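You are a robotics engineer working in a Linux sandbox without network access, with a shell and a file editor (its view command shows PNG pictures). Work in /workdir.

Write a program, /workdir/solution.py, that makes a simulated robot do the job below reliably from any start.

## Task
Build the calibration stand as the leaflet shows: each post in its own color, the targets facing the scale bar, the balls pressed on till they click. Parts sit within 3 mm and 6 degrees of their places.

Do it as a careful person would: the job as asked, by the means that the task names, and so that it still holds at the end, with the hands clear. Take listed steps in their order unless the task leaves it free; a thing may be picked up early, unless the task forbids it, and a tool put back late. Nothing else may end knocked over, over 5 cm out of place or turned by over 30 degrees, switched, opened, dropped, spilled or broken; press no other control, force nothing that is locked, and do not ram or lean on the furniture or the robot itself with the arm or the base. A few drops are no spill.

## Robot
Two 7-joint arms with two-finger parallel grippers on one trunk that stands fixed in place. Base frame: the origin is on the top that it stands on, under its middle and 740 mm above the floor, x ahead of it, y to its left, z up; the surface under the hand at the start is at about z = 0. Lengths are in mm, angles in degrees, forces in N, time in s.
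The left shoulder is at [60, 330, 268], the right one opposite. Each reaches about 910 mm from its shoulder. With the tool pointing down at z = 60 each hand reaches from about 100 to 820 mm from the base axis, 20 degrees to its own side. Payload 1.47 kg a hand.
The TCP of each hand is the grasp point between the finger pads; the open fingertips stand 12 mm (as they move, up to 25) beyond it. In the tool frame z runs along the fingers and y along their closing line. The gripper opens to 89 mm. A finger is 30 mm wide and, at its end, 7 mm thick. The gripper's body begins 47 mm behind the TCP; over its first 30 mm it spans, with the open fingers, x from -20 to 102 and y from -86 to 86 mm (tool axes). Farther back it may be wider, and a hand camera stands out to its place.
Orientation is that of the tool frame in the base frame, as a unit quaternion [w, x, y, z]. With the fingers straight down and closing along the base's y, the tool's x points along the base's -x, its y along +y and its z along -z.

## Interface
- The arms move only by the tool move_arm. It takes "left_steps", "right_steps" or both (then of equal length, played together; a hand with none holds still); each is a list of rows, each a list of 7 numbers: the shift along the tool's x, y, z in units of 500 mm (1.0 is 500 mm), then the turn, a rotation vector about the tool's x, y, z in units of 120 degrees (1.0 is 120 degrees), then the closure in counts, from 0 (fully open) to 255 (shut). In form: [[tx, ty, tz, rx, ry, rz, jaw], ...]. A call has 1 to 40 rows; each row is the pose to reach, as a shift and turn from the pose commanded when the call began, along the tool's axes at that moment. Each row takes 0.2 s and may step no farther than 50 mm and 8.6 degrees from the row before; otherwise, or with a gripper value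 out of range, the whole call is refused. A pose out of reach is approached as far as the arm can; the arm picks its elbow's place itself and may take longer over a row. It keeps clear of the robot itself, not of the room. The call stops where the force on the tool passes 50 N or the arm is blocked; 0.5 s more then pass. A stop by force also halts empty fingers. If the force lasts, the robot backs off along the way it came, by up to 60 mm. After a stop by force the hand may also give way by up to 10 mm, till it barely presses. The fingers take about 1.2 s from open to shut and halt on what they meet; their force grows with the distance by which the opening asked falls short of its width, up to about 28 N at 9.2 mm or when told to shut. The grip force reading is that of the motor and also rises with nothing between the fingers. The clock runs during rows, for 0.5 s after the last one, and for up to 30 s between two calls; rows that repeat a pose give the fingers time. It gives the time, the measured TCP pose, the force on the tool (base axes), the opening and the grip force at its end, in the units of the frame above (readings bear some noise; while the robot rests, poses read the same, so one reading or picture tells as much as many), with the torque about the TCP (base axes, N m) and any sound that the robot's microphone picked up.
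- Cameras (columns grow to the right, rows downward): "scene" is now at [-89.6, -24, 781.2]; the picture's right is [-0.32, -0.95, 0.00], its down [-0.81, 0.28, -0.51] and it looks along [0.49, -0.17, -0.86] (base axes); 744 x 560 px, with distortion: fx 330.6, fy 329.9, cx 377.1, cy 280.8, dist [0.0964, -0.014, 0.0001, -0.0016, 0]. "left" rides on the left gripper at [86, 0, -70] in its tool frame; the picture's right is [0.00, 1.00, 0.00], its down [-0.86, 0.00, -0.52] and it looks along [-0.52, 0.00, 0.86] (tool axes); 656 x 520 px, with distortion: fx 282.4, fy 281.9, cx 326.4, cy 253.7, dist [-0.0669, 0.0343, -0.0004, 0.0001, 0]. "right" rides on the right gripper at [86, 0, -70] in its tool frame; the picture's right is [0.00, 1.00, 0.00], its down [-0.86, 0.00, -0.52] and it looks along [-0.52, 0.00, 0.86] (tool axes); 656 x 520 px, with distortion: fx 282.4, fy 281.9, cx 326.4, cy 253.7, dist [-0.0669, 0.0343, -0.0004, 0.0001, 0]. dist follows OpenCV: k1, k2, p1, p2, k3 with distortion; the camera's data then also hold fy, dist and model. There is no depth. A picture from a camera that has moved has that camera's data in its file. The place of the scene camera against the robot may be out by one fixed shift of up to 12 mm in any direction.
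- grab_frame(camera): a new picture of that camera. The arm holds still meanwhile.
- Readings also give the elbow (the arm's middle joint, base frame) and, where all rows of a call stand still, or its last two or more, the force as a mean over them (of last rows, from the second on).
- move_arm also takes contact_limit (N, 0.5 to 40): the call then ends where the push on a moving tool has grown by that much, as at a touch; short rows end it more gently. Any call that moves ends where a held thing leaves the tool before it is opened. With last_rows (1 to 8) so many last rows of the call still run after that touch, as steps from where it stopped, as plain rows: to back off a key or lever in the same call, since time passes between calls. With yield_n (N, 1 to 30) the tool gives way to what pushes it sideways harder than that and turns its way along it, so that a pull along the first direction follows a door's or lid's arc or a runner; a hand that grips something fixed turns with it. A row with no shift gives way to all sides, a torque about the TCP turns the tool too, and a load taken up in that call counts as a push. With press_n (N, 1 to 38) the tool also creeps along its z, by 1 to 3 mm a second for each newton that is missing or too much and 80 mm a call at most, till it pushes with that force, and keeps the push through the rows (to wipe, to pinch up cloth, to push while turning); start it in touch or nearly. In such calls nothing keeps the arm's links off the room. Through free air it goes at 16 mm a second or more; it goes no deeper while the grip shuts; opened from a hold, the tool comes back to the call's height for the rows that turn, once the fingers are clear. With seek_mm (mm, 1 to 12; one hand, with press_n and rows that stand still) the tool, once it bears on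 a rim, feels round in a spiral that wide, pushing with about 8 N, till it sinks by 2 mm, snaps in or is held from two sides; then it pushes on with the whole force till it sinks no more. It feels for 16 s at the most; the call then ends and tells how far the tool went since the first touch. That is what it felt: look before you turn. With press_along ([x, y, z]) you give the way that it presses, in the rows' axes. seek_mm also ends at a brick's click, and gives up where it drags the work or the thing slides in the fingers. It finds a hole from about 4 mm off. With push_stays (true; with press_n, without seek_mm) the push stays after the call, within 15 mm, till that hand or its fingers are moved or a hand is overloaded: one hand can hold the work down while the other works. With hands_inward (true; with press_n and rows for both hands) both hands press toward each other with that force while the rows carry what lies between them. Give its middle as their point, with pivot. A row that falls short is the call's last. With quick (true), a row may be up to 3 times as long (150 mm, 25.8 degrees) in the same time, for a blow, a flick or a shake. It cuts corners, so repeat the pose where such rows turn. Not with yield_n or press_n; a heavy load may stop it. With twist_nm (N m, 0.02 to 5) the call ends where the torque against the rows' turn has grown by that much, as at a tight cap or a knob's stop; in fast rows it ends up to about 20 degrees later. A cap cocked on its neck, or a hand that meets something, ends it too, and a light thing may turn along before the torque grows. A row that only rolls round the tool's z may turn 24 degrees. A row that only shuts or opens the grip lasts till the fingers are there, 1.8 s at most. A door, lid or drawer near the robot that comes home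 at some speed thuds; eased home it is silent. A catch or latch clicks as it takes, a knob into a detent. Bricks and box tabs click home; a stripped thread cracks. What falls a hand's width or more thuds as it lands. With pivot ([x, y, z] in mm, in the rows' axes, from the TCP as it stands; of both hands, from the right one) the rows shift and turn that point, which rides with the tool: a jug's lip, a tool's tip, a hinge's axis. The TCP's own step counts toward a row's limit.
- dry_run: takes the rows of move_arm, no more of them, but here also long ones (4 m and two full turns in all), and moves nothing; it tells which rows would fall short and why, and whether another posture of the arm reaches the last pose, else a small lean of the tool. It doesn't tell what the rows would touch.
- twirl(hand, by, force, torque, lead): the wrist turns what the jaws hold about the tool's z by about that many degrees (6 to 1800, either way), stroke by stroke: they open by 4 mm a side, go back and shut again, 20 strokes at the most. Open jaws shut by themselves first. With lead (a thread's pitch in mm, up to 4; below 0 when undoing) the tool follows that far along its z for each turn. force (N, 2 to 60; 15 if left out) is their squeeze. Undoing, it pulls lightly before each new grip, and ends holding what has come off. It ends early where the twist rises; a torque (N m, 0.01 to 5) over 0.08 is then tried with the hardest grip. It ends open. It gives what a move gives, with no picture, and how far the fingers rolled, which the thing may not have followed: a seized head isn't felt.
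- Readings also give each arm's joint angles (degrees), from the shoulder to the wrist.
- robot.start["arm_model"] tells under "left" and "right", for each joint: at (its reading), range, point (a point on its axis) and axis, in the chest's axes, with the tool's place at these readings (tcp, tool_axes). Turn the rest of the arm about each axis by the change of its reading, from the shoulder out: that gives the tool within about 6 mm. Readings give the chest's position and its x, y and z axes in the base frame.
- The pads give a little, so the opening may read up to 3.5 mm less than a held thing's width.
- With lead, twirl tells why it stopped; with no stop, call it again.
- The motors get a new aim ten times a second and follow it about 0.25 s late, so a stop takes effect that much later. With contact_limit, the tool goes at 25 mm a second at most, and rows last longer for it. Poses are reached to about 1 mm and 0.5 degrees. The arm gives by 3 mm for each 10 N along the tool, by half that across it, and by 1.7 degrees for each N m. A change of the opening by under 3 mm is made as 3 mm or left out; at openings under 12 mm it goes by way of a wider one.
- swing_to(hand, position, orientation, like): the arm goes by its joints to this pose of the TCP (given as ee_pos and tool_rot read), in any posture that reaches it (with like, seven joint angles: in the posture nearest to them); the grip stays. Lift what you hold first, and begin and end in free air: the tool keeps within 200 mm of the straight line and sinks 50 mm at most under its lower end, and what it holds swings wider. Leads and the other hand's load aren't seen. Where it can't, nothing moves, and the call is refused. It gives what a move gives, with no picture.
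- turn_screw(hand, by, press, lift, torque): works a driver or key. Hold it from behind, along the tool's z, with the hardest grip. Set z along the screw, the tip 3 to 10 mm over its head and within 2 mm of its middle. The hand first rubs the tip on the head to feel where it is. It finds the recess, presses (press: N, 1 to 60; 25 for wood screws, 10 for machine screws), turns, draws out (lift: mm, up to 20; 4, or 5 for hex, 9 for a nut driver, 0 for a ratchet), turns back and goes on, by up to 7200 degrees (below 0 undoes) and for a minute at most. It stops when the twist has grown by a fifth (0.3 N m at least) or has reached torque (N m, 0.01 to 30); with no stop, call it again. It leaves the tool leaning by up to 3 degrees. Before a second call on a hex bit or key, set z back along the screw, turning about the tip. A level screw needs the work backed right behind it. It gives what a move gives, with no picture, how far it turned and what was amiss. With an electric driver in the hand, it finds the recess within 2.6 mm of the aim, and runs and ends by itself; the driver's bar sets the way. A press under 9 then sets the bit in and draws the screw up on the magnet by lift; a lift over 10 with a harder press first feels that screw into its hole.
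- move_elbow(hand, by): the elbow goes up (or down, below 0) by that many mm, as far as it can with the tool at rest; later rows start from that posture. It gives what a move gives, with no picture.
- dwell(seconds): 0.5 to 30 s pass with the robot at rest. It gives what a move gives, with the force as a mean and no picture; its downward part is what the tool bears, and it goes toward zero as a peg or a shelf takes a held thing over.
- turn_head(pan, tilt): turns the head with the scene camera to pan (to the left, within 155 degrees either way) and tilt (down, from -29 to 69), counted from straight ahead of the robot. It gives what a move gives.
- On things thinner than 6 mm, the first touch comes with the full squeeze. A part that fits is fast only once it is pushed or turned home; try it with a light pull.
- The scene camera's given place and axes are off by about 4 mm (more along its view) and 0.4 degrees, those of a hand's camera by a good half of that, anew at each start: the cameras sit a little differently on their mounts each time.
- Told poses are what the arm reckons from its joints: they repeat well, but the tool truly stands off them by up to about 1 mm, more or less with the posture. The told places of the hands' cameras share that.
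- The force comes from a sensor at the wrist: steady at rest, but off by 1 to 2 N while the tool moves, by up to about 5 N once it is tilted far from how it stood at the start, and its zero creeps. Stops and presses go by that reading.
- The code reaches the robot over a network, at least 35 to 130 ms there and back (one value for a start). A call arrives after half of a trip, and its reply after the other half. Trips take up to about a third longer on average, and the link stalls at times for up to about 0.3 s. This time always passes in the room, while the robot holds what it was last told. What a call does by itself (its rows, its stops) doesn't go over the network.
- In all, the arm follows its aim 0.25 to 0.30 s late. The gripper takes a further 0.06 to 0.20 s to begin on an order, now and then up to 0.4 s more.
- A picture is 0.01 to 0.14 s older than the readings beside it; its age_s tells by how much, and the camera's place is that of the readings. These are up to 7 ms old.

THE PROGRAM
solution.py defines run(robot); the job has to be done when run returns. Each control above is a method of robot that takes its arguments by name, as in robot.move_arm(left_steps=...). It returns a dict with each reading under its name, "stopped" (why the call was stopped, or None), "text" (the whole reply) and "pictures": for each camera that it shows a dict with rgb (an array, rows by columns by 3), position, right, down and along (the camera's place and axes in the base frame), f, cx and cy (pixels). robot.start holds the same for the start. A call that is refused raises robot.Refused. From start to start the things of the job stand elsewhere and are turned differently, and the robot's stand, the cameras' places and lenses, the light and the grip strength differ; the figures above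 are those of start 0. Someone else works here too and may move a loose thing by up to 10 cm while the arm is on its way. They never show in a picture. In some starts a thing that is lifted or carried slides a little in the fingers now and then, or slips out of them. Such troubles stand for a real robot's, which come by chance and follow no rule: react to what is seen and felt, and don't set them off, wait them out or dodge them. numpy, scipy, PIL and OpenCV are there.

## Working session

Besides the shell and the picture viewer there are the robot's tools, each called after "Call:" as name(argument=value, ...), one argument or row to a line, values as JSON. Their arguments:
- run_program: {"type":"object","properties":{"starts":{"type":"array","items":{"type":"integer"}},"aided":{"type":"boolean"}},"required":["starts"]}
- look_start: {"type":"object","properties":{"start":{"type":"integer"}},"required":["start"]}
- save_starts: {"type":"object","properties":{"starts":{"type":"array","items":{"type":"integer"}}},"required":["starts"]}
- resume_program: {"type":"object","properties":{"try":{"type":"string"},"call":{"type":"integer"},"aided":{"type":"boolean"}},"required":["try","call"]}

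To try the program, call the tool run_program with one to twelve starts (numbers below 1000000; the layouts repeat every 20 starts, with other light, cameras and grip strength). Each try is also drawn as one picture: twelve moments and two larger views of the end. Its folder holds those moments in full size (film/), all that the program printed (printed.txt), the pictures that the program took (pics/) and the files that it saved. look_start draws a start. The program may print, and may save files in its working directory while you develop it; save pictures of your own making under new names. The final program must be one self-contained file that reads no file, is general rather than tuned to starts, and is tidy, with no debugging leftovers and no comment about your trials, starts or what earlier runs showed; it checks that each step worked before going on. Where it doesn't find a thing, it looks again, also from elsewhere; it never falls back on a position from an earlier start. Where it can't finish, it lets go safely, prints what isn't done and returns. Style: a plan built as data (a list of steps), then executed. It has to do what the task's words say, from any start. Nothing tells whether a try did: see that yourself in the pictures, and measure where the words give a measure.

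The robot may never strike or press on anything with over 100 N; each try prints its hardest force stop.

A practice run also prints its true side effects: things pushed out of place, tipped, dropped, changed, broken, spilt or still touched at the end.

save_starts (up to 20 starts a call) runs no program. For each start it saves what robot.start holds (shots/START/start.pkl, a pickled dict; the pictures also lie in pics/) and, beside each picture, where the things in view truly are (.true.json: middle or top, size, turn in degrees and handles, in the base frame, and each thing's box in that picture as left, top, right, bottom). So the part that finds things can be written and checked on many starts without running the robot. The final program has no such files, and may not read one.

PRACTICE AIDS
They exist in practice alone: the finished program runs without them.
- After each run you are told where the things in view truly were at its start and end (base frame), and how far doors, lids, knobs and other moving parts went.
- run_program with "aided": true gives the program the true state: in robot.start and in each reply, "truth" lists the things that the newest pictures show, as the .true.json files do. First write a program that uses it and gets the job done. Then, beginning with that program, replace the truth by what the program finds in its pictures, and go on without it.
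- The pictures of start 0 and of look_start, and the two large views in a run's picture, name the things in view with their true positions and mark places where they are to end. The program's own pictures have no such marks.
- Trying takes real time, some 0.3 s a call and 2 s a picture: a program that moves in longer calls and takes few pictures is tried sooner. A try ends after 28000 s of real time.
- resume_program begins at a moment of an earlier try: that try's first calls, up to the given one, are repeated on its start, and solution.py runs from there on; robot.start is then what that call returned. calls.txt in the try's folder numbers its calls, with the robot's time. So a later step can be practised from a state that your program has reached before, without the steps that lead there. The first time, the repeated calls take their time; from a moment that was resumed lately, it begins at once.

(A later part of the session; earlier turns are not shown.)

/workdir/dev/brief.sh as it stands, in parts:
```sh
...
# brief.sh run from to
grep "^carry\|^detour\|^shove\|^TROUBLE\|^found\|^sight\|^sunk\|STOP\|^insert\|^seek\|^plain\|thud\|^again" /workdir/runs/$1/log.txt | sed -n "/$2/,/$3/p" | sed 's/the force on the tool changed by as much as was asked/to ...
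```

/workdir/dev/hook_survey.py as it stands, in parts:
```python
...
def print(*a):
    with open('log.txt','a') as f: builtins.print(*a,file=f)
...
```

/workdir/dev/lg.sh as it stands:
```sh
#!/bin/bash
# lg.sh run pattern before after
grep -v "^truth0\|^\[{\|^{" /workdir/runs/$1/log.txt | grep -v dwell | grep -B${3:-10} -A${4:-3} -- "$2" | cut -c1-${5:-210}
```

```bash
cd /workdir && grep "^press" runs/01[2-9]*/log.txt runs/02[0-9]*/log.txt | grep -c True; grep -A1 "^press.*False" runs/01[2-9]*/log.txt runs/02[0-9]*/log.txt | sed 's/  */ /g' | cut -c1-190; python3 - <<'E'
import glob,re,numpy as np
R=[]
for f in glob.glob('/workdir/runs/01[6-9]*/log.txt')+glob.glob('/workdir/runs/02*/log.txt'):
    for l in open(f):
        if l.startswith('press') and 'True' in l: R.append([float(x) for x in re.findall(r'-?\d+\.?\d*(?:e-?\d+)?',l)][:6])
R=np.array(R); print(len(R)); print(np.percentile(R,[0,1,10,50,90,99,100],axis=0).round(1))
E
```

```text
240
runs/015_start46/log.txt:press [ 7.25 0.83 -4.52] [ 2.6 -0.4 25.3] False 
runs/015_start46/log.txt- [379] t737 move_ r {'press_n': 36} [374.2, -7.2, 128.8] F [8.3, -4.4, 2.8] op 35.9 
runs/015_start46/log.txt:press [ 5.91 -7.37 -63.82] [ 8.3 -4.4 2.8] False 
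runs/015_start46/log.txt- [380] t739 move_ r [370.0, -0.6, 128.7] F [10.3, -6.5, 2.8] op 35.9 
--
runs/024_start111/log.txt:press [ 5.63 4.95 -6.52] [-1.2 0.7 22.4] False 
runs/024_start111/log.txt- [303] t548 move_ r {'press_n': 36} [312.9, -82.6, 119.0] F [-6.9, -6.7, 36.7] op 30.8 
--
runs/024_start111/log.txt:press [ 4.77 -3.67 -1.78] [-2. 0.7 26.7] False 
runs/024_start111/log.txt- [791] t1495 move_ l {'press_n': 36} [321.6, 65.3, 94.4] F [-1.0, -1.3, 6.2] op 38.9 
runs/024_start111/log.txt:press [ 0.83 -0.4 -34.18] [-1. -1.3 6.2] False 
runs/024_start111/log.txt- [792] t1496 move_ l [321.3, 65.8, 94.3] F [0.4, -2.6, 5.8] op 38.3 
--
runs/024_start111/log.txt:press [ 5.33 3.89 -5.52] [-0.1 -0.5 23.1] False 
runs/024_start111/log.txt- [996] t1920 move_ r {'press_n': 36} [341.4, -101.4, 118.9] F [-7.8, -6.0, 36.4] op 30.5 
--
runs/024_start111/log.txt:press [ 1.56 1.58 -0.51] [-0.6 0. 25.2] False 
runs/024_start111/log.txt- [1060] t2035 move_ r {'press_n': 36} [351.1, -94.0, 145.0] F [0.0, 0.2, 30.3] op 36.5 
runs/024_start111/log.txt:press [ 2.99 2.47 -8.83] [ 0. 0.2 30.3] False 
runs/024_start111/log.txt- [1061] t2037 move_ r [348.2, -96.4, 144.3] F [0.1, 0.3, 29.5] op 36.5 
--
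runs/024_start111/log.txt:press [ 6.04 5.27 -5.38] [ 0. 0. 22.7] False 
runs/024_start111/log.txt- [1084] t2078 move_ r {'press_n': 36} [344.6, -102.1, 118.7] F [-7.4, -5.6, 35.9] op 30.5 
--
runs/024_start111/log.txt:press [ 4.45 -5.18 -2.91] [-2.5 0.4 24.9] False 
runs/024_start111/log.txt- [1273] t2459 move_ l {'press_n': 36} [363.1, 45.6, 89.1] F [-5.2, 3.5, 22.5] op 30.8 
--
runs/024_start111/log.txt:press [ 4.81 -4.64 -2.9 ] [-2.5 0.1 24.8] False 
runs/024_start111/log.txt- [1679] t3310 move_ l {'press_n': 36} [363.8, 43.6, 88.8] F [-8.1, 3.5, 30.7] op 30.8 
200
[[-1.6 -8.6 -6.8 -4.6 -4.4 21. ]
 [ 1.8 -6.3 -6.4 -3.7 -4.1 22. ]
 [ 3.1 -4.3 -4.5 -2.5 -2.8 23.3]
 [ 4.9  5.2 -1.6 -1.  -0.7 25.2]
 [ 6.5  7.  -0.8  0.   1.3 26. ]
 [ 8.3  7.7 -0.5  0.8  2.8 26.7]
 [ 9.1  7.9 -0.2  2.4  2.9 27. ]]
```

```bash
cd /workdir && sed -n 560,830p runs/024_start111/log.txt | grep -v "dwell\|^truth\|candidate\|^leads\|picture\|^find" | sed 's/the force on the tool changed by as much as was asked/touch/; s/  */ /g; s/ moved.*//; s/ off[0-9]*//' | cut -c1-170 | head -170
```

```text
carry blue post in its socket right [ 477.8 -310.6 30.3] z[-0.57 0.41 -0.71] yaw144.3 [353.4 -95.7 87.1] z[-0.57 -0.29 -0.77] yaw27.0 9.6 
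 [434] t798 move_ r [100.4, -699.4, 400.3] F [-0.1, 0.0, -0.6] op 29.7 
 [435] t800 swing l [264.3, 521.6, 487.4] F [0.6, -0.7, 0.8] op 88.8 
 [436] t802 swing l [100.1, 700.1, 400.0] F [0.3, -0.7, 0.6] op 88.8 
 [438] t806 swing r [477.2, -311.7, 95.6] F [0.4, 0.7, -0.7] op 29.7 
sight blue post #440 [ 418.7 -268. 8.1] z[ 0.81 -0.58 0.09] yaw-131.9 seen 122 share 0.87
TROUBLE the blue post is not where it was 
 [441] t810 move_ r [477.5, -310.5, 95.5] F [0.6, 0.6, -0.5] op 39.7 
 [442] t814 move_ r {'contact_limit': 15} [497.9, -325.4, 155.2] F [0.3, 0.6, -0.6] op 39.7 
 [443] t816 swing r [423.5, -230.8, 213.8] F [-0.5, 0.0, -0.2] op 39.7 
 [445] t819 move_ r [423.8, -230.8, 213.6] F [0.0, 0.0, -0.2] op 88.3 
 [447] t822 swing r [532.7, -260.4, 248.3] F [-0.1, 0.5, -0.5] op 88.3 
 [448] t823 swing r [532.8, -260.7, 213.7] F [0.2, 0.1, -0.3] op 88.3 
 [451] t828 swing r [470.6, -293.9, 120.2] F [0.1, 0.2, -0.5] op 88.3 
 [454] t832 swing r [450.3, -312.7, 120.4] F [-0.3, 0.3, -0.1] op 88.3 
found blue post [ 409.4 -260.5 6.9] z[ 0.81 -0.58 0.09] yaw-162.2 seen 258 share 0.95 
carry blue post in its socket right [ 477.8 -310.1 31. ] z[-0.46 0.34 -0.82] yaw-35.9 [ 353.3 -111.6 104.2] z[-0.66 0.39 -0.64] yaw149.3 9.2 
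 [457] t840 move_ r [450.4, -312.6, 120.2] F [-0.2, 0.3, -0.2] op 30.0 
 [458] t842 swing r [477.9, -310.2, 96.5] F [-0.1, 0.4, -0.1] op 30.0 
sight blue post #460 [ 409.5 -261.1 6.9] z[ 0.81 -0.58 0.09] yaw-161.9 seen 139 share 0.96
 [462] t845 move_ r {'contact_limit': 12} [478.2, -309.8, 76.7] F [0.2, 0.3, -0.3] op 30.0 
 [463] t848 move_ r {'contact_limit': 8} [478.3, -310.4, 30.7] F [0.1, 0.6, -0.3] op 30.0 
 [464] t850 move_ r [478.3, -310.5, 30.7] F [0.0, 0.3, 0.1] op 14.0 
sight blue post #465 [ 409.5 -261.1 6.9] z[ 0.81 -0.58 0.09] yaw-161.9 seen 0 share 0.00
 [466] t853 move_ r [457.9, -311.2, 96.7] F [0.1, 0.5, -1.0] op 14.0 
 [467] t854 swing r [458.3, -311.0, 133.0] F [0.2, 0.7, -0.8] op 14.0 
 [468] t856 swing r [432.5, -237.1, 145.5] F [0.2, 0.4, -0.9] op 14.0 
 [469] t858 swing r [397.1, -170.6, 159.4] F [0.1, 0.5, -1.5] op 13.5 
 [470] t860 swing r [352.8, -111.3, 175.8] F [0.5, 0.6, -1.3] op 13.5 
sight plate #472 [294.7 -22.4 -0. ] z[ 0. -0. 1.] yaw6.2 seen 359 share 0.67
sight blue post #472 [ 338. -102.5 89.4] z[ 0.01 -0.01 1. ] yaw-23.8 seen 17 share 0.06
 [473] t864 move_ r {'contact_limit': 6} [352.9, -111.6, 134.6] F [0.4, 0.4, -0.9] op 13.5 
sight plate #474 [295.1 -22.3 0. ] z[ 0. -0. 1.] yaw6.2 seen 392 share 0.76
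sight blue post #474 [ 338.3 -102.9 48.2] z[ 0.01 -0. 1. ] yaw-23.8 seen 55 share 0.02
TROUBLE the blue post has shifted in the fingers 
 [475] t867 move_ r {'contact_limit': 10} [353.0, -111.6, 164.8] F [0.1, 0.5, -1.1] op 13.5 
 [476] t870 swing r [360.5, -189.4, 139.7] F [0.3, 0.7, -0.9] op 13.5 
 [477] t872 swing r [356.0, -264.5, 125.8] F [0.2, 0.2, -0.3] op 0.0 STOP: stopped : the held thing left the tool heard: thud 
TROUBLE the blue post slipped out of the fingers 
 [478] t873 move_ r [355.9, -264.6, 125.8] F [0.1, 0.3, -0.2] op 10.0 
 [479] t877 move_ r {'contact_limit': 15} [379.1, -273.0, 186.1] F [0.4, 0.5, -0.1] op 10.0 
 [480] t879 swing r [388.1, -222.3, 213.9] F [0.3, -0.2, -0.1] op 10.0 
 [482] t882 move_ r [388.2, -222.4, 213.8] F [0.1, -0.3, -0.3] op 88.3 
 [484] t884 swing r [359.2, -331.7, 214.6] F [-0.1, -0.4, -0.1] op 88.3 
 [487] t889 swing r [310.5, -213.5, 128.2] F [0.1, -0.4, -0.5] op 88.3 
 [490] t894 swing r [310.5, -179.8, 127.9] F [0.0, 0.0, 0.0] op 88.3 
found blue post [ 251.2 -193.8 14.2] z[ 1. -0.07 0.01] yaw172.6 seen 257 share 0.81 
carry blue post in its socket left [ 319.4 -198.8 39.3] z[-0.71 0.05 -0.71] yaw175.8 [ 335.4 -127.2 86.6] z[ 0.11 0.69 -0.71] yaw-98.9 10.2 
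 [493] t902 move_ l [100.2, 699.9, 400.4] F [0.4, -0.4, 1.0] op 30.5 
 [494] t904 swing r [373.6, -272.9, 365.2] F [-0.3, 0.3, -0.2] op 88.3 
 [495] t907 swing r [100.5, -700.1, 399.8] F [-0.3, 0.3, -0.1] op 88.3 
 [497] t910 swing l [430.8, 403.4, 494.1] F [0.1, -0.5, 0.9] op 30.5 
 [498] t913 swing l [320.8, -198.3, 105.4] F [0.1, -0.6, 0.5] op 30.5 
sight blue post #500 [ 250.7 -193.8 14.2] z[ 1. -0.07 0.01] yaw172.6 seen 131 share 0.97
 [502] t917 move_ l {'contact_limit': 12} [317.1, -199.8, 83.5] F [0.2, -0.5, 0.8] op 30.5 
 [503] t920 move_ l {'contact_limit': 8} [319.2, -198.4, 39.7] F [0.2, -0.7, 1.2] op 30.5 
 [504] t922 move_ l [319.1, -198.4, 39.4] F [0.1, -0.7, 0.7] op 14.0 
sight blue post #505 [ 251.6 -193.1 14.1] z[ 1. -0.08 0.01] yaw172.4 seen 145 share 0.95
 [506] t924 move_ l [319.4, -198.5, 88.4] F [-0.2, -0.5, 0.7] op 0.0 STOP: row 7 : the held thing left the tool 
TROUBLE the blue post slipped out of the fingers 
 [507] t926 move_ l [319.5, -198.5, 88.4] F [-0.1, -0.6, 1.0] op 10.0 
 [508] t930 move_ l {'contact_limit': 15} [342.7, -198.7, 147.8] F [0.3, -0.6, 0.6] op 10.0 
 [509] t932 swing l [528.8, 0.1, 703.7] F [0.0, 0.0, 1.6] op 10.0 
 [510] t934 swing l [431.6, 482.0, 360.6] F [0.7, 0.0, 0.9] op 10.0 
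 [511] t936 swing l [99.6, 700.1, 399.5] F [0.2, -0.3, 1.4] op 10.0 
 [513] t940 swing r [378.7, -395.8, 355.4] F [-0.2, 0.4, -0.1] op 88.3 
 [514] t942 swing r [301.4, -118.4, 213.7] F [-0.1, 0.3, -0.3] op 88.3 
 [517] t947 swing r [381.6, -197.5, 213.7] F [0.3, 0.6, -0.3] op 88.3 
 [520] t951 swing r [305.4, -212.3, 128.1] F [-0.1, 0.3, -0.4] op 88.3 
 [523] t955 swing r [313.1, -239.9, 128.4] F [0.2, 0.4, -0.3] op 88.3 
found blue post [ 244.8 -226. 13.2] z[ 1. -0.09 0.04] yaw173.8 seen 261 share 0.82 
carry blue post in its socket right [ 312.8 -232. 39.3] z[-0.7 0.06 -0.71] yaw-5.0 [317.8 -93.7 87.3] z[ 0.62 -0.27 -0.74] yaw-23.8 10.3 
 [526] t962 move_ r [313.0, -239.8, 128.3] F [0.2, 0.3, -0.5] op 30.0 
 [527] t963 swing r [312.4, -231.7, 104.3] F [0.5, 0.6, -0.5] op 30.0 
sight blue post #529 [ 244.9 -225.7 13.3] z[ 1. -0.09 0.04] yaw173.6 seen 175 share 0.85
 [531] t966 move_ r {'contact_limit': 12} [312.4, -232.3, 85.1] F [0.4, 0.7, -0.4] op 30.0 
 [532] t969 move_ r {'contact_limit': 8} [313.4, -231.7, 39.0] F [0.2, 0.3, -0.5] op 30.0 
 [533] t971 move_ r [313.4, -231.7, 39.0] F [0.1, 0.7, 0.0] op 13.5 
sight blue post #534 [ 245.8 -226. 13.3] z[ 1. -0.08 0.04] yaw174.3 seen 23 share 0.17
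 [535] t973 move_ r [313.1, -231.7, 80.3] F [0.3, 0.8, -0.6] op 0.0 STOP: row 6 : the held thing left the tool 
TROUBLE the blue post slipped out of the fingers 
 [536] t975 move_ r [313.3, -231.6, 80.7] F [0.2, 0.7, -0.2] op 10.0 
 [537] t978 move_ r {'contact_limit': 15} [338.2, -234.1, 140.2] F [0.4, 0.8, -0.5] op 10.0 
 [538] t981 swing r [253.9, -160.8, 214.0] F [-0.2, -0.1, 0.1] op 10.0 
 [540] t985 move_ r [254.2, -160.9, 213.9] F [-0.1, -0.1, -0.1] op 88.8 
 [542] t987 swing r [363.4, -190.2, 214.0] F [-0.1, 0.4, -0.2] op 88.8 
 [545] t993 swing r [311.7, -246.4, 133.3] F [0.1, 0.2, -0.2] op 88.8 
found blue post [ 244.9 -226.5 13.5] z[ 1. -0.08 0.04] yaw174.6 seen 215 share 0.96 
carry blue post in its socket right [ 312.8 -232.3 39.3] z[-0.7 0.06 -0.71] yaw-4.9 [318.2 -93.9 87.3] z[ 0.62 -0.27 -0.74] yaw-23.8 10.3 
 [548] t999 move_ r [311.6, -246.4, 132.5] F [0.1, 0.3, -0.3] op 30.0 
 [549] t1001 swing r [312.1, -231.9, 104.5] F [0.6, 0.7, -0.5] op 30.0 
sight blue post #551 [ 244.8 -226.7 13.5] z[ 1. -0.09 0.04] yaw174.4 seen 175 share 0.84
 [553] t1004 move_ r {'contact_limit': 12} [312.8, -232.8, 85.2] F [0.5, 0.6, 0.0] op 30.0 
 [554] t1007 move_ r {'contact_limit': 8} [313.3, -232.9, 39.0] F [0.0, 0.7, -0.2] op 30.0 
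 [555] t1009 move_ r [313.3, -232.9, 39.1] F [0.0, 0.5, -0.1] op 13.5 
sight blue post #556 [ 244.2 -226.9 13.5] z[ 1. -0.07 0.04] yaw175.5 seen 21 share 0.14
 [557] t1012 move_ r [313.1, -232.8, 104.3] F [0.3, 0.6, -1.2] op 13.5 
 [558] t1014 swing r [328.0, -214.7, 114.2] F [-0.5, 0.3, -0.9] op 13.5 
 [559] t1016 swing r [318.0, -93.4, 159.9] F [-0.6, 0.1, -0.4] op 13.5 
sight plate #561 [295.7 -22.8 0.1] z[ 0. -0. 1.] yaw6.1 seen 179 share 0.34
TROUBLE the plate has
 [562] t1020 move_ r {'contact_limit': 10} [318.2, -94.0, 189.9] F [-0.9, -0.1, -0.5] op 13.5 
 [563] t1022 swing r [288.8, -60.1, 213.5] F [-0.3, 0.2, -0.6] op 13.5 
 [564] t1024 swing r [218.0, -17.9, 258.2] F [-0.2, 0.3, -0.4] op 13.5 
 [565] t1024 swing r [216.7, -12.9, 195.7] F [-0.5, 0.3, -0.5] op 13.5 
 [566] t1026 swing r [217.3, -18.1, 137.6] F [-0.2, 0.3, -0.6] op 13.5 
 [568] t1031 move_ r {'contact_limit': 5} [217.8, -17.3, 71.9] F [-0.5, 0.3, -0.5] op 13.5 
 [569] t1033 move_ r [217.7, -17.3, 71.9] F [-0.3, 0.2, 0.2] op 29.7 
 [570] t1035 move_ r [217.8, -17.6, 137.2] F [-0.5, 0.3, 0.0] op 29.7 
sight blue post #571 [217.3 -41.2 0. ] z[-0. -0. 1.] yaw95.7 seen 24 share 0.50
 [572] t1040 swing r [295.7, 57.1, 213.7] F [0.2, 0.2, -0.5] op 29.7 
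 [574] t1044 move_ r [295.3, 57.2, 213.3] F [0.0, 0.3, -0.2] op 88.3 
 [576] t1047 swing r [334.6, -91.6, 213.3] F [0.0, 0.4, -0.2] op 88.3 
 [579] t1054 swing r [274.8, -22.8, 243.2] F [0.1, 0.1, 0.0] op 88.3 
 [580] t1056 swing r [275.2, -22.6, 123.6] F [-0.2, 0.2, -0.2] op 88.3 
 [583] t1058 swing r [275.0, -22.9, 194.2] F [0.0, 0.2, 0.0] op 88.3 
 [584] t1062 swing r [285.7, -28.4, 244.7] F [0.1, 0.4, -0.4] op 88.3 
 [585] t1063 swing r [286.2, -28.4, 124.8] F [0.2, 0.2, -0.1] op 88.3 
found plate [295.7 -22.5 -0.1] z[ 0. -0. 1.] yaw6.2 seen 1310 share 0.66 
 [588] t1071 swing r [286.9, -28.7, 194.8] F [0.3, 0.3, -0.4] op 88.3 
 [589] t1073 swing r [287.0, -97.0, 213.4] F [-0.1, 0.4, -0.5] op 88.3 
 [592] t1078 swing r [317.2, 12.2, 212.9] F [0.2, 0.7, -0.2] op 88.3 
found scale bar [247.8 -27.5 17.7] z[-0. 0. 1.] yaw96.1 seen 1389 share 0.81 
 [595] t1086 swing r [404.5, 21.6, 213.7] F [-0.4, 0.6, -0.2] op 88.3 
 [598] t1091 swing r [295.2, -87.2, 213.1] F [0.0, 0.4, 0.1] op 88.3 
found yellow post [335. -18. 18.4] z[0. 0. 1.] yaw73.3 seen 481 share 0.98 
 [601] t1102 swing r [150.6, -0.2, 213.7] F [0.1, 0.2, 0.0] op 88.3 
 [604] t1107 swing r [288.7, -80.5, 213.2] F [0.2, 0.5, -0.2] op 88.3 
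found blue post [203.7 -28.8 7.1] z[-0.11 -0.99 0. ] yaw171.2 seen 350 share 0.74 
 [607] t1130 swing r [361.5, -31.5, 213.8] F [0.4, 0.9, 0.0] op 88.3 
 [610] t1134 swing r [252.2, -2.8, 214.1] F [-0.3, 0.3, 0.1] op 88.3 
found target [281.5 24.6 17.2] z[ 0.01 -0. 1. ] yaw5.8 seen 739 share 0.93 
 [613] t1144 swing r [229.8, -448.1, 484.9] F [-0.3, 0.4, 0.0] op 88.3 
 [614] t1146 swing r [100.8, -699.5, 400.2] F [0.3, 0.7, -0.1] op 88.3 
 [616] t1150 swing l [420.3, 258.2, 328.7] F [0.4, -1.1, 1.2] op 10.0 
 [617] t1154 swing l [213.0, 63.9, 213.1] F [0.2, -1.1, 1.6] op 10.0 
 [619] t1157 move_ l [213.0, 64.0, 213.1] F [-0.1, -1.2, 1.5] op 88.8 
 [621] t1160 swing l [242.5, -44.2, 213.5] F [0.1, -1.0, 1.7] op 88.8 
found target [292.2 -71. 17. ] z[0. 0. 1.] yaw5.4 seen 685 share 0.97 
carry blue post in its socket right [198.3 -76.8 30.3] z[ 0.08 0.7 -0.71] yaw-96.3 [ 357.4 -118.4 66.1] z[-0.54 0.46 -0.71] yaw139.3 19.8 
 [624] t1176 move_ r [99.9, -700.4, 400.2] F [-0.3, 0.4, -0.3] op 30.0 
 [625] t1178 swing l [490.1, 348.6, 359.1] F [-0.1, -1.1, 1.7] op 88.8 
 [626] t1181 swing l [99.8, 699.8, 399.9] F [0.3, -1.4, 1.4] op 88.8 
 [628] t1184 swing r [347.9, -554.3, 539.9] F [-1.1, 0.3, 0.9] op 30.0 
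REFUSED swing_to it found no way there; nothing
REFUSED swing_to it found no way there; nothing
 [631] t1188 swing r [393.1, -71.3, 468.3] F [-0.5, 1.5, 0.4] op 30.0 
 [632] t1190 swing r [199.3, -76.5, 95.7] F [0.1, 0.9, -0.2] op 30.0 
sight blue post #634 [203.5 -30. 7.2] z[-0.12 -0.99 0. ] yaw169.7 seen 200 share 0.62
 [636] t1194 move_ r {'contact_limit': 12} [196.8, -78.0, 75.3] F [0.1, 0.7, -0.6] op 30.0 
 [637] t1197 move_ r {'contact_limit': 8} [197.1, -78.1, 30.6] F [0.0, 1.0, -0.1] op 30.0 
 [638] t1199 move_ r [197.1, -78.0, 30.7] F [-0.2, 0.7, -0.2] op 14.0 
sight blue post #639 [203.6 -29.5 7.2] z[-0.13 -0.99 0. ] yaw169.2 seen 154 share 0.00
 [640] t1202 move_ r [197.2, -78.5, 95.9] F [-0.3, 0.8, -0.8] op 14.0 
 [641] t1204 swing r [196.8, -78.2, 130.8] F [-0.2, 0.4, -1.2] op 14.0 
 [642] t1205 swing r [299.2, -15.0, 238.3] F [-0.5, 0.6, -1.1] op 14.0 
 [643] t1206 swing r [354.6, -5.5, 334.8] F [-0.7, 1.1, -1.2] op 14.0 
 [644] t1208 swing r [369.5, -36.0, 381.4] F [-0.1, 1.4, -0.9] op 14.0 
 [645] t1209 swing r [362.3, -107.1, 374.0] F [0.0, 1.4, -1.1] op 14.0 
 [646] t1210 swing r [374.0, -102.6, 294.7] F [0.1, 0.9, -1.0] op 14.0 
 [647] t1212 swing r [374.4, -109.5, 210.1] F [0.0, 1.0, -1.4] op 14.0 
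 [648] t1214 swing r [357.9, -117.7, 138.3] F [0.2, 0.8, -1.2] op 14.0 
sight plate #650 [294.9 -22.3 -0. ] z[ 0. -0. 1.] yaw6.2 seen 391 share 0.33
TROUBLE the plate has
 [651] t1218 move_ r {'contact_limit': 10} [357.9, -117.6, 168.4] F [0.3, 0.8, -1.5] op 14.0 
 [652] t1220 swing r [371.6, -59.4, 113.8] F [0.4, 1.2, -0.4] op 14.0 
 [654] t1224 move_ r {'contact_limit': 5} [371.6, -60.5, 69.3] F [0.4, 0.5, -0.5] op 14.0 STOP: row 14 : touch 
 [655] t1226 move_ r [371.6, -60.5, 69.2] F [0.0, 0.8, -0.7] op 29.7 
 [656] t1228 move_ r [371.0, -60.1, 134.0] F [0.0, 0.9, -0.7] op 29.7 
sight blue post #657 [359. -39.7 0. ] z[ 0. -0. 1.] yaw-60.0 seen 138 share 0.41
```

```bash
cd /workdir && cat dev/ov.py; python3 dev/ov.py 024_start111 465:R 474:R 534:R 561:R 639:R 650:R
```

```text
exec(open('/workdir/dev/lib.py').read())
# usage: ov.py run n:index ...   (index into world.things; 0 leaflet 1 plate 2 rack 3 strip 4 case 5 lens 6 bar 7-9 balls 10 red 11 yellow 12 blue 13,14 targets; L = load; A = whole picture)
run=sys.argv[1]; ims=[]; size=480
for a in sys.argv[2:]:
    n,i=a.split(':'); v=run_view(run,int(n))
    if i=='A':
        im=bgr(v,False)
        for t in v.w.things:
            if t.pose and not t.lost:
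                f=find_edges(v,t.solids(),v.w.solids(t),1.5)
                if f:
                    for u,o,p in zip(v.pixels(f[0]).round().astype(int),f[2],f[3]): cv2.circle(im,tuple(map(int,u)),0,(0,255,0) if abs(o)<1.2 and p>.15 else (0,0,255),-1)
    elif i=='R': im=bgr(v,False)
    else:
        t=v.load if i=='L' else v.w.things[int(i)]
        m=fit(t,[v],v.w.solids(t),(1,1,1,1,1,1),(3,2,1))
        im=overlay(v,t.solids(m.pose),v.w.solids(t),size=size,pad=20)
    cv2.putText(im,a,(4,14),0,.5,(255,255,0),1); ims.append(im)
cv2.imwrite('/workdir/v/a.png',grid(ims,3 if ims[0].shape[1]>600 else 4))
```

View /workdir/v/a.png

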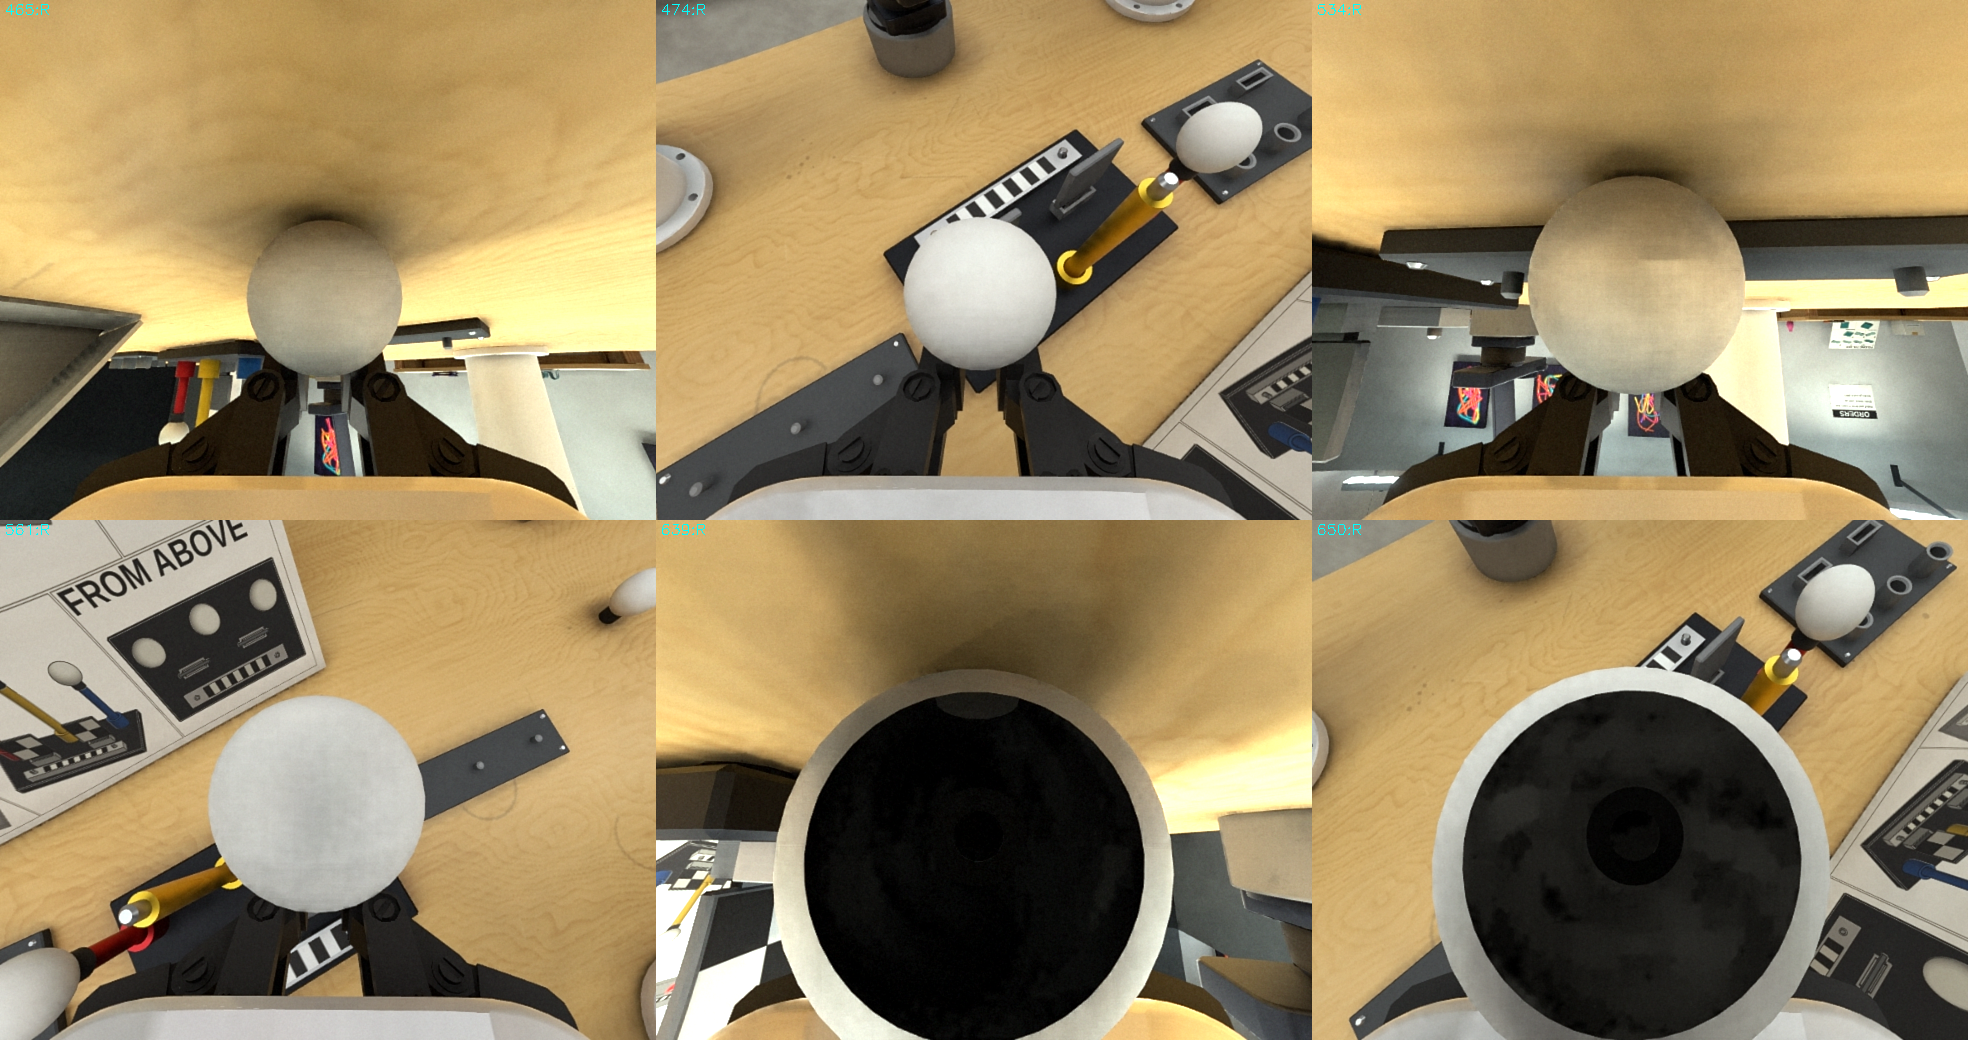

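```bash
cd /workdir && cat src/60_grasp.py
```

```text
# ---------------------------------------------------------------- choosing how to carry a part

PITCHES = (0, -12, 12, -24, 24, -35, 35, -45, 45, -56, 56)
EASY_CARRY, STEEPEST, SHOVE = 5.0, 60.0, 50.0


def holds(part):
    """Where a part can be held: the point, the closing axis (None if round), the width, the bite and a cost."""
    if part.kind == 'bar':
        return [((x, 0, 6), axis, width, 12, abs(x) / 25) for x in (0, -20, 20, -40, 40, -60, 60, -76, 76)
                for axis, width in ((Y, 24), (Z, 12))]
    if part.kind == 'target':
        across = [((0, 0, z), Y, 49.2, 14, abs(z - 52) / 3) for z in (52, 62, 40, 28)] + [((0, 0, 4), Y, 29.6, 8, 10)]
        faces = [((0, y, z), X, 6, 12, 6) for y, z in ((-16, 58), (16, 58), (-16, 30), (16, 30), (0, 8))]
        return across + [((0, 0, 52), X, 6, 14, 3), ((0, 0, 33.9), Z, 67.8, 12, 8)] + faces
    if part.kind == 'post':
        neck = 2 * part.core[2]
        ends = [((0, 0, z), None, 14, 10, 7) for z in (2, neck - 2)]
        return [((0, 0, z), None, 14, 18, (neck - 18 - z) / 25) for z in np.arange(neck - 18, 10, -20)] + ends
    return [((0, 0, 0), None, 38, 13, 0)]


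def closing_lines(part, axis):
    """Directions along which the fingers can close on a part, each with a cost."""
    if axis is not None:
        line = part.pose.R @ axis
        return [(line, 0), (-line, 0)] if abs(line[2]) < 0.75 else []
    axis, compass = part.pose.R[:, 2], np.arange(0, 360, 15)
    if abs(axis[2]) > 0.95:
        return [(line, 0) for line in unit(np.cross(axis, spin(Z, compass) @ X))]
    level = unit(np.cross(axis, Z))
    if part.kind == 'post':
        return [(spin(axis, roll) @ level * side, abs(roll) / 5) for roll in (0, -20, 20, -40, 40) for side in (-1, 1)]
    return [(line, 8 * abs(line @ axis) ** 0.5) for line in spin(Z, compass) @ level]


def lean_cost(degrees):
    return abs(degrees) / 20 + (degrees / 40) ** 2


def blindness(part, R):
    """The cost of tool axes from which the hand's camera would miss a target's face or a ball's collar."""
    if part.kind == 'ball':
        return 8 * (angle(R @ (X - Z), part.pose.R[:, 2]) < 28)
    return 2 * (part.kind == 'target' and R[:, 0] @ part.pose.R[:, 0] > 0)


@dataclass(eq=False)
class Grasp:
    """A pose of the tool and the way up from it; point is where the part is pinched, in the tool's frame."""
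    tool: Pose
    rise: np.ndarray
    point: np.ndarray
    width: float
    opening: float
    cost: float

    def fits(self, solids):
        """Whether the hand has room round a part, on its way in and when shut."""
        wide, shut = hand_beads(self.opening), hand_beads(self.width + 3)
        way = self.tool(wide[:, :3]) + np.array([0, 0.15, 0.3])[:, None, None] * self.rise
        return min(gap_to(solids, way, wide[:, 3]).min(), gap_to(solids, self.tool(shut[:, :3]), shut[:, 3])) > 0.5


def grasps(part, world):
    """Tool poses that close on a part from above, with the fingertips just clear of what it lies on."""
    for point, axis, width, bite, cost in holds(part):
        at, tip = part.pose(point), fingertip(width)
        floor = world.floor_under(at)
        for (line, toll), pitch in itertools.product(closing_lines(part, axis), PITCHES):
            down = unit(line[2] * line - Z)
            R = np.c_[np.cross(line, down), line, down] @ spin(Y, -pitch)
            corner = np.array([15.5 * np.clip(pitch / 12, -1, 1), 0, tip])
            inward = np.array([0, 0, tip - bite]) - corner
            deepest = min((at[2] - floor - 1.7 - abs(line[2]) * (width / 2 + 11)) / (R @ inward)[2], 1)
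            if deepest * (R @ inward)[2] < 1:
                continue
            deep, shallow = corner + deepest * inward, corner + 0.25 * inward
            manners = [(Z, 8, deep, 0), (Z, 4, deep, 1)]
            manners += [(-R[:, 2], 5, deep, 1)] * bool(angle(R[:, 2], -Z) > 18)
            manners += [(Z, 4, corner + 0.5 * inward, 3)] * bool(deepest > 0.6)
            manners += [(-R[:, 2], 6, shallow * [-1, 1, 1], 6)] * bool(abs(pitch) > 30 and at[2] - floor > 30)
            for way, play, contact, price in manners:
                yield Grasp(Pose(at - R @ contact, R), HOVER * way, contact, width, width + 2 * play,
                            cost + toll + price + lean_cost(pitch) + blindness(part, R))


def crowding(tool, rise, beads, room):
    """The cost of how near the hand comes to things on its way down to a pose."""
    centres = tool(beads[:, :3]) + np.array([0, 0.2, 0.45, 0.7, 1])[:, None, None] * rise
    near = [s for s in room if s.half.min() > 0.5 and s.distance(tool.p) < 260]
    gaps = np.array([(s.distance(centres) - beads[:, 3]).min() for s in near])
    if gaps.min() < 0.8 or gap_to(HEAD_POLE, centres, beads[:, 3]).min() < 10:
        return np.inf
    return (np.maximum(0, 7 - gaps) ** 2).sum() / 12


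@dataclass
class Carry:
    arm: Arm
    part: Thing
    grasp: Grasp
    goal: Pose
    cost: float


class Planner:
    """Chooses carries in the world as it stands now; tool poses near the shunned ones have failed before."""

    def __init__(self, world, arms, shunned=()):
        self.world, self.arms, self.shunned = world, arms, shunned
        self.crowded, self.strained = {}, {}

    def cost_at(self, arm, part, tool, opening, rise):
        """The cost of coming down to a pose; with no arm, only that of the crowding there."""
        key = (part, opening, *np.round(rise), *np.round(tool.p), *np.round(tool.R.ravel(), 2))
        if key not in self.crowded:
            self.crowded[key] = crowding(tool, rise, hand_beads(opening), self.world.room(part))
        if arm and self.crowded[key] < np.inf and (arm, key) not in self.strained:
            self.strained[arm, key] = arm.reach([tool.shifted(rise), tool], hand_beads(opening),
                                                self.world.room(part))[1]
        return self.crowded[key] + self.strained.get((arm, key), 0)

    def options(self, part):
        return [grasp for grasp in grasps(part, self.world)
                if all(norm(tool.step_to(grasp.tool)) > 12 for tool in self.shunned)]

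    def carry_by(self, arm, part, options, goals, lift):
        """The cheapest way for an arm to bring a part, by one of some grasps, lift mm above one of some goals."""
        pairs, axes, solids = [], np.array([goal.R for goal in goals]), part.solids()
        for grasp in options:
            grip = part.pose.inverse() @ grasp.tool
            leans = angle(axes @ grip.R[:, 2], -Z)
            pairs += [(grasp.cost + lean_cost(leans[i]), grasp, grip, goals[i])
                      for i in np.flatnonzero(leans < STEEPEST)]
        best, taking, effort = None, {}, len(self.strained)
        for cost, grasp, grip, goal in sorted(pairs, key=lambda pair: pair[0]):
            bound = best.cost if best else np.inf
            if cost > 0.75 * bound - 0.3 or len(self.strained) - effort > (200 if best else 900):
                break
            if grasp not in taking:
                taking[grasp] = 0 if arm.load else (self.cost_at(arm, part, grasp.tool, grasp.opening, grasp.rise)
                                                    if grasp.fits(solids) else np.inf)
            cost += taking[grasp]
            if cost < bound:
                cost += self.cost_at(arm, part, goal @ grip, grasp.opening, lift * Z)
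            if cost < bound:
                best = Carry(arm, part, grasp, goal, cost)
        return best

    def carry(self, parts, goals, lift):
        """A good carry of one of some parts to one of some goals, by either arm, or None."""
        best = None
        for part in parts:
            options = self.options(part)
            for arm in nearest_first(self.arms, (2 * part.middle + goals[0].p) / 3):
                carry = self.carry_by(arm, part, options, goals, lift)
                if carry and (not best or carry.cost < best.cost):
                    best = carry
                if best and best.cost < EASY_CARRY:
                    return best
        return best

    def regrasp(self, step, part):
        """A carry that lays a part down so that it can be taken on to its seat."""
        for goals in self.world.lay_downs(part):
            for _ in range(4):
                carry = goals and self.carry([part], goals, HOVER)
                if not carry:
                    break
                was, part.pose = part.pose, carry.goal
                onward = self.carry([part], step.goals(self.world.plate), step.lift)
                part.pose = was
                if onward:
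                    return carry
                goals = [goal for goal in goals if norm(goal.step_to(carry.goal)[3:]) > 35]
        return None

    def removal(self, part):
        """A carry that takes a part, as it lies, to a free spot; the fingers may keep it a little off the table."""
        carries = (self.carry([part], self.world.drop_offs(part, height), HOVER) for height in (0, 6, 14))
        return next(filter(None, carries), None)

    def clearing(self, part):
        """A carry that moves a loose neighbour out of a part's way."""
        neighbours = [other for other in self.world.parts if other is not part and not other.seated]
        gaps = {other: distance_to(other.solids(), part.middle + 40 * Z) for other in neighbours}
        carries = (self.removal(other) for other in sorted(neighbours, key=gaps.get) if gaps[other] < 110)
        return next(filter(None, carries), None)

    def shove(self, part):
        """An arm, and the poses between which its shut fingertips push a part toward more room; or None."""
        hand, solids, others = hand_beads(0), part.solids(), self.world.solids(part) + HEAD_POLE + ARM_BASES
        centres, radii = part.spheres()
        options = []
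        for yaw, aside in itertools.product(range(0, 360, 20), (0, -15, 15)):
            frame = flat(*part.middle[:2], 0, yaw) @ flat(0, aside)
            way, local = frame.R[:, 0], frame.local(centres)
            gaps = gap_to(others, centres + Z + np.multiply.outer((0, 8, 20, 35, SHOVE), way)[:, None], radii)
            inside = np.abs(local[:, 1]) < 7 + radii
            if gaps.min() < min(gaps[0], 0) - 1 or not inside.any():
                continue
            x, _, z = (local - np.outer(radii, X))[inside][(local[:, 0] - radii - local[:, 2] / 4)[inside].argmin()]
            room = min(distance_to(others, part.middle + SHOVE * way), 60)
            for turn, pitch, drop in itertools.product((90, -90, 0, 180), (0, -15, 15, -30, 30), (8, 4, 1.5)):
                R = pointing(turn, pitch)
                tips = hand[hand[:, 2] > fingertip(0) - 12, :3] @ R.T
                tool = frame @ Pose((x - 4 - tips[:, 0].max(), -tips[:, 1].mean(), z - drop - tips[:, 2].min()), R)
                options.append((lean_cost(pitch) + (abs(aside) - drop) / 4 - room / 5, tool, way))
        for _, tool, way in sorted(options, key=lambda option: option[0]):
            path = [tool.shifted(share * SHOVE * way) for share in (0, 0.25, 0.5, 0.75, 1)]
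            if (all(norm(other.step_to(tool)) > 12 for other in self.shunned)
                    and crowding(tool, HOVER * Z, hand, solids + [FLOOR]) < np.inf
                    and all(self.cost_at(None, part, pose, 0, HOVER * Z) < np.inf for pose in path)):
                for arm in nearest_first(self.arms, part.middle):
                    if arm.reach([tool.shifted(HOVER * Z), tool, path[-1]], hand)[0] is not None:
                        return arm, tool, path[-1]
        return None
```

```bash
cd /workdir && dev/lg.sh 024_start104 "^TROUBLE" 52 1 | grep -v "picture\|swing" | sed 's/the force on the tool changed by as much as was asked/touch/; s/  */ /g; s/ off[0-9]*//' | cut -c1-190; grep "^plain\|^seek" runs/024*/log.txt | grep -v start111
```

```text
again [-4.24 -3.98 9.52] [-0.8 0.6 -0.1] 
 [311] t575 move_ r {'press_n': 10} [369.8, 101.2, 194.1] F [-1.1, 0.4, 9.3] op 36.4 
plain [-4.54 -3.58 9.32] [-1.1 0.4 9.3] 
 [312] t592 move_ r {'press_n': 10, 'seek_mm': 4} [370.4, 100.2, 194.1] F [-1.1, 0.3, 7.9] op 36.4 the right tool went since the first touch: [0.4, -1.2, 0.0] 
seek [-3.94 -4.58 9.32] [-1.1 0.3 7.9] 
 [313] t593 move_ r [369.1, 98.8, 206.3] F [-0.8, 0.4, -1.2] op 36.4 
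sight plate #314 [323.8 98.9 -0.5] z[-0. -0. 1.] yaw0.2 seen 190 share 0.88 moved [-0.6 -0.8 0. ] [0. 0. 0.3]
sight ball #314 [360.1 93.6 197.8] z[-0.04 -0.02 1. ] yaw30.0 seen 97 share 0.91 moved [-0. 0.1 0.1] [ 0.2 -0.7 -0. ]
sight yellow post #314 [364.7 99.2 17.4] z[-0. 0. 1.] yaw0.2 seen 135 share 0.96 moved [ 1. 0.3 -0.2] [-0.1 0.1 -0. ]
 [315] t594 move_ r {'contact_limit': 6} [368.8, 97.8, 206.0] F [-1.0, -0.2, -0.7] op 36.4 
sight plate #316 [323.8 98.5 -0.4] z[-0. -0. 1.] yaw0.2 seen 197 share 0.87 moved [-0.1 -0.4 0. ] [ 0. -0. -0.]
sight ball #316 [359.7 92.7 197.6] z[-0.05 -0.02 1. ] yaw29.8 seen 99 share 0.89 moved [-0. 0. 0.] [-0. -0.3 -0. ]
sight yellow post #316 [364.7 98.8 17.4] z[-0. -0. 1.] yaw0.2 seen 136 share 0.98 moved [ 1.1 0.3 -0.3] [-0.1 0.1 -0. ]
 [317] t596 move_ r {'contact_limit': 6} [367.4, 98.2, 203.9] F [-1.0, 0.4, -0.9] op 36.4 
insert [-4.76 -4.84 19.37] [-1. 0.4 -0.9] 
 [318] t597 move_ r {'contact_limit': 6} [367.8, 98.1, 194.4] F [-0.8, 0.2, -1.0] op 36.4 
insert [-4.36 -4.94 9.87] [-0.8 0.2 -1. ] 
 [319] t598 move_ r {'contact_limit': 6} [368.2, 97.9, 194.0] F [-0.7, 0.5, -0.3] op 36.4 STOP: row 2 : touch 
again [-3.96 -5.14 9.47] [-0.7 0.5 -0.3] 
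 [320] t599 move_ r {'contact_limit': 6} [367.5, 97.6, 194.0] F [-0.9, 0.4, -0.3] op 36.4 STOP: row 2 : touch 
again [-4.66 -5.44 9.47] [-0.9 0.4 -0.3] 
 [321] t602 move_ r {'press_n': 10} [367.2, 96.9, 193.9] F [-1.0, 0.2, 11.0] op 36.4 
plain [-4.96 -6.14 9.37] [-1. 0.2 11. ] 
 [322] t619 move_ r {'press_n': 10, 'seek_mm': 4} [366.8, 95.8, 193.7] F [-1.0, 0.4, 6.8] op 36.4 the right tool went since the first touch: [-0.4, -1.0, -0.1] 
seek [-5.36 -7.24 9.17] [-1. 0.4 6.8] 
 [323] t620 move_ r [365.2, 94.1, 213.3] F [-0.9, 0.5, -1.3] op 36.4 
sight plate #324 [323.5 98.9 -0.4] z[-0. -0. 1.] yaw0.2 seen 157 share 0.92 moved [-0.3 0.3 -0. ] [0. 0. 0.]
sight ball #324 [356. 89. 205.2] z[-0.02 -0.01 1. ] yaw29.3 seen 98 share 0.92 moved [0.1 0. 0.1] [ 0.2 -0.1 0. ]
sight yellow post #324 [364.5 99.4 17.4] z[ 0. -0. 1.] yaw0.2 seen 135 share 0.99 moved [ 1.2 0.5 -0.3] [-0.1 0.1 0. ]
 [325] t621 move_ r {'contact_limit': 6} [365.3, 94.0, 212.3] F [-1.0, 0.3, -1.1] op 36.4 
sight plate #326 [323.7 99. -0.4] z[-0. -0. 1.] yaw0.2 seen 162 share 0.93 moved [0.2 0.1 0. ] [ 0. 0. -0.]
sight ball #326 [356.1 89. 204.3] z[-0.03 -0.01 1. ] yaw29.3 seen 99 share 0.93 moved [0.1 0.1 0. ] [-0.1 -0. 0. ]
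sight yellow post #326 [364.6 99.5 17.4] z[ 0. -0. 1.] yaw0.2 seen 135 share 0.99 moved [ 1.2 0.5 -0.3] [-0. 0.2 0. ]
 [327] t622 move_ r {'contact_limit': 6} [365.2, 94.4, 210.3] F [-0.9, 0.2, -1.1] op 36.4 
insert [-10.87 -11. 25.87] [-0.9 0.2 -1.1] 
 [328] t624 move_ r {'contact_limit': 6} [365.7, 95.3, 202.4] F [-0.8, 0.4, -1.0] op 36.4 
insert [-10.37 -10.1 17.97] [-0.8 0.4 -1. ] 
 [329] t625 move_ r {'contact_limit': 6} [366.6, 95.2, 197.4] F [-0.8, 0.3, -1.0] op 36.4 
insert [ -9.47 -10.2 12.97] [-0.8 0.3 -1. ] 
 [330] t626 move_ r {'contact_limit': 6} [367.1, 95.7, 193.8] F [-0.8, 0.4, -1.2] op 36.4 
again [-8.97 -9.7 9.37] [-0.8 0.4 -1.2] 
 [331] t627 move_ r {'contact_limit': 6} [368.2, 96.0, 193.9] F [-0.5, 0.1, 0.1] op 36.4 STOP: row 3 : touch 
again [-7.87 -9.4 9.47] [-0.5 0.1 0.1] 
 [332] t630 move_ r {'press_n': 10} [367.5, 96.7, 193.8] F [-0.9, -0.1, 9.4] op 36.4 
plain [-8.57 -8.7 9.37] [-0.9 -0.1 9.4] 
 [333] t647 move_ r {'press_n': 10, 'seek_mm': 4} [367.1, 95.7, 193.6] F [-0.9, 0.3, 5.9] op 36.4 the right tool went since the first touch: [-0.4, -1.1, -0.1] 
seek [-8.97 -9.7 9.17] [-0.9 0.3 5.9] 
 [334] t648 move_ r [365.8, 94.7, 206.0] F [-0.5, 0.6, -1.1] op 36.4 
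TROUBLE the ball won't go in 
 [335] t649 move_ r {'contact_limit': 10} [364.4, 92.3, 215.1] F [-0.7, 0.5, -1.3] op 36.4 
runs/024_start104/log.txt:plain [-4.54 -3.58  9.32] [-1.1  0.4  9.3] 
runs/024_start104/log.txt:seek [-3.94 -4.58  9.32] [-1.1  0.3  7.9] 
runs/024_start104/log.txt:plain [-4.96 -6.14  9.37] [-1.   0.2 11. ] 
runs/024_start104/log.txt:seek [-5.36 -7.24  9.17] [-1.   0.4  6.8] 
runs/024_start104/log.txt:plain [-8.57 -8.7   9.37] [-0.9 -0.1  9.4] 
runs/024_start104/log.txt:seek [-8.97 -9.7   9.17] [-0.9  0.3  5.9] 
runs/024_start105/log.txt:plain [ 0.71 -2.01 22.37] [-0.3  0.4 10.4] 
runs/024_start105/log.txt:seek [-2.09 -1.31 -0.43] [ 1.1 -0.6  1.2] 
runs/024_start106/log.txt:plain [ 0.59 -0.7  -0.75] [-5.1  4.5 12.6] 
runs/024_start106/log.txt:plain [1.06 0.19 0.32] [-4.6  3.5 10.9] 
runs/024_start107/log.txt:plain [ 0.96  2.16 17.91] [-0.3 -1.8  7.6] 
runs/024_start107/log.txt:seek [-0.14 -1.14 -1.49] [-0.3 -0.2  2.6] 
runs/024_start107/log.txt:plain [ 0.27 -0.59 10.84] [-4.1  4.8 11.8] 
runs/024_start107/log.txt:seek [-2.03  0.91 -0.06] [-0.5  0.5  1. ] 
runs/024_start109/log.txt:plain [-0.53 -0.03 -0.1 ] [-5.1  2.3  8.4] 
```

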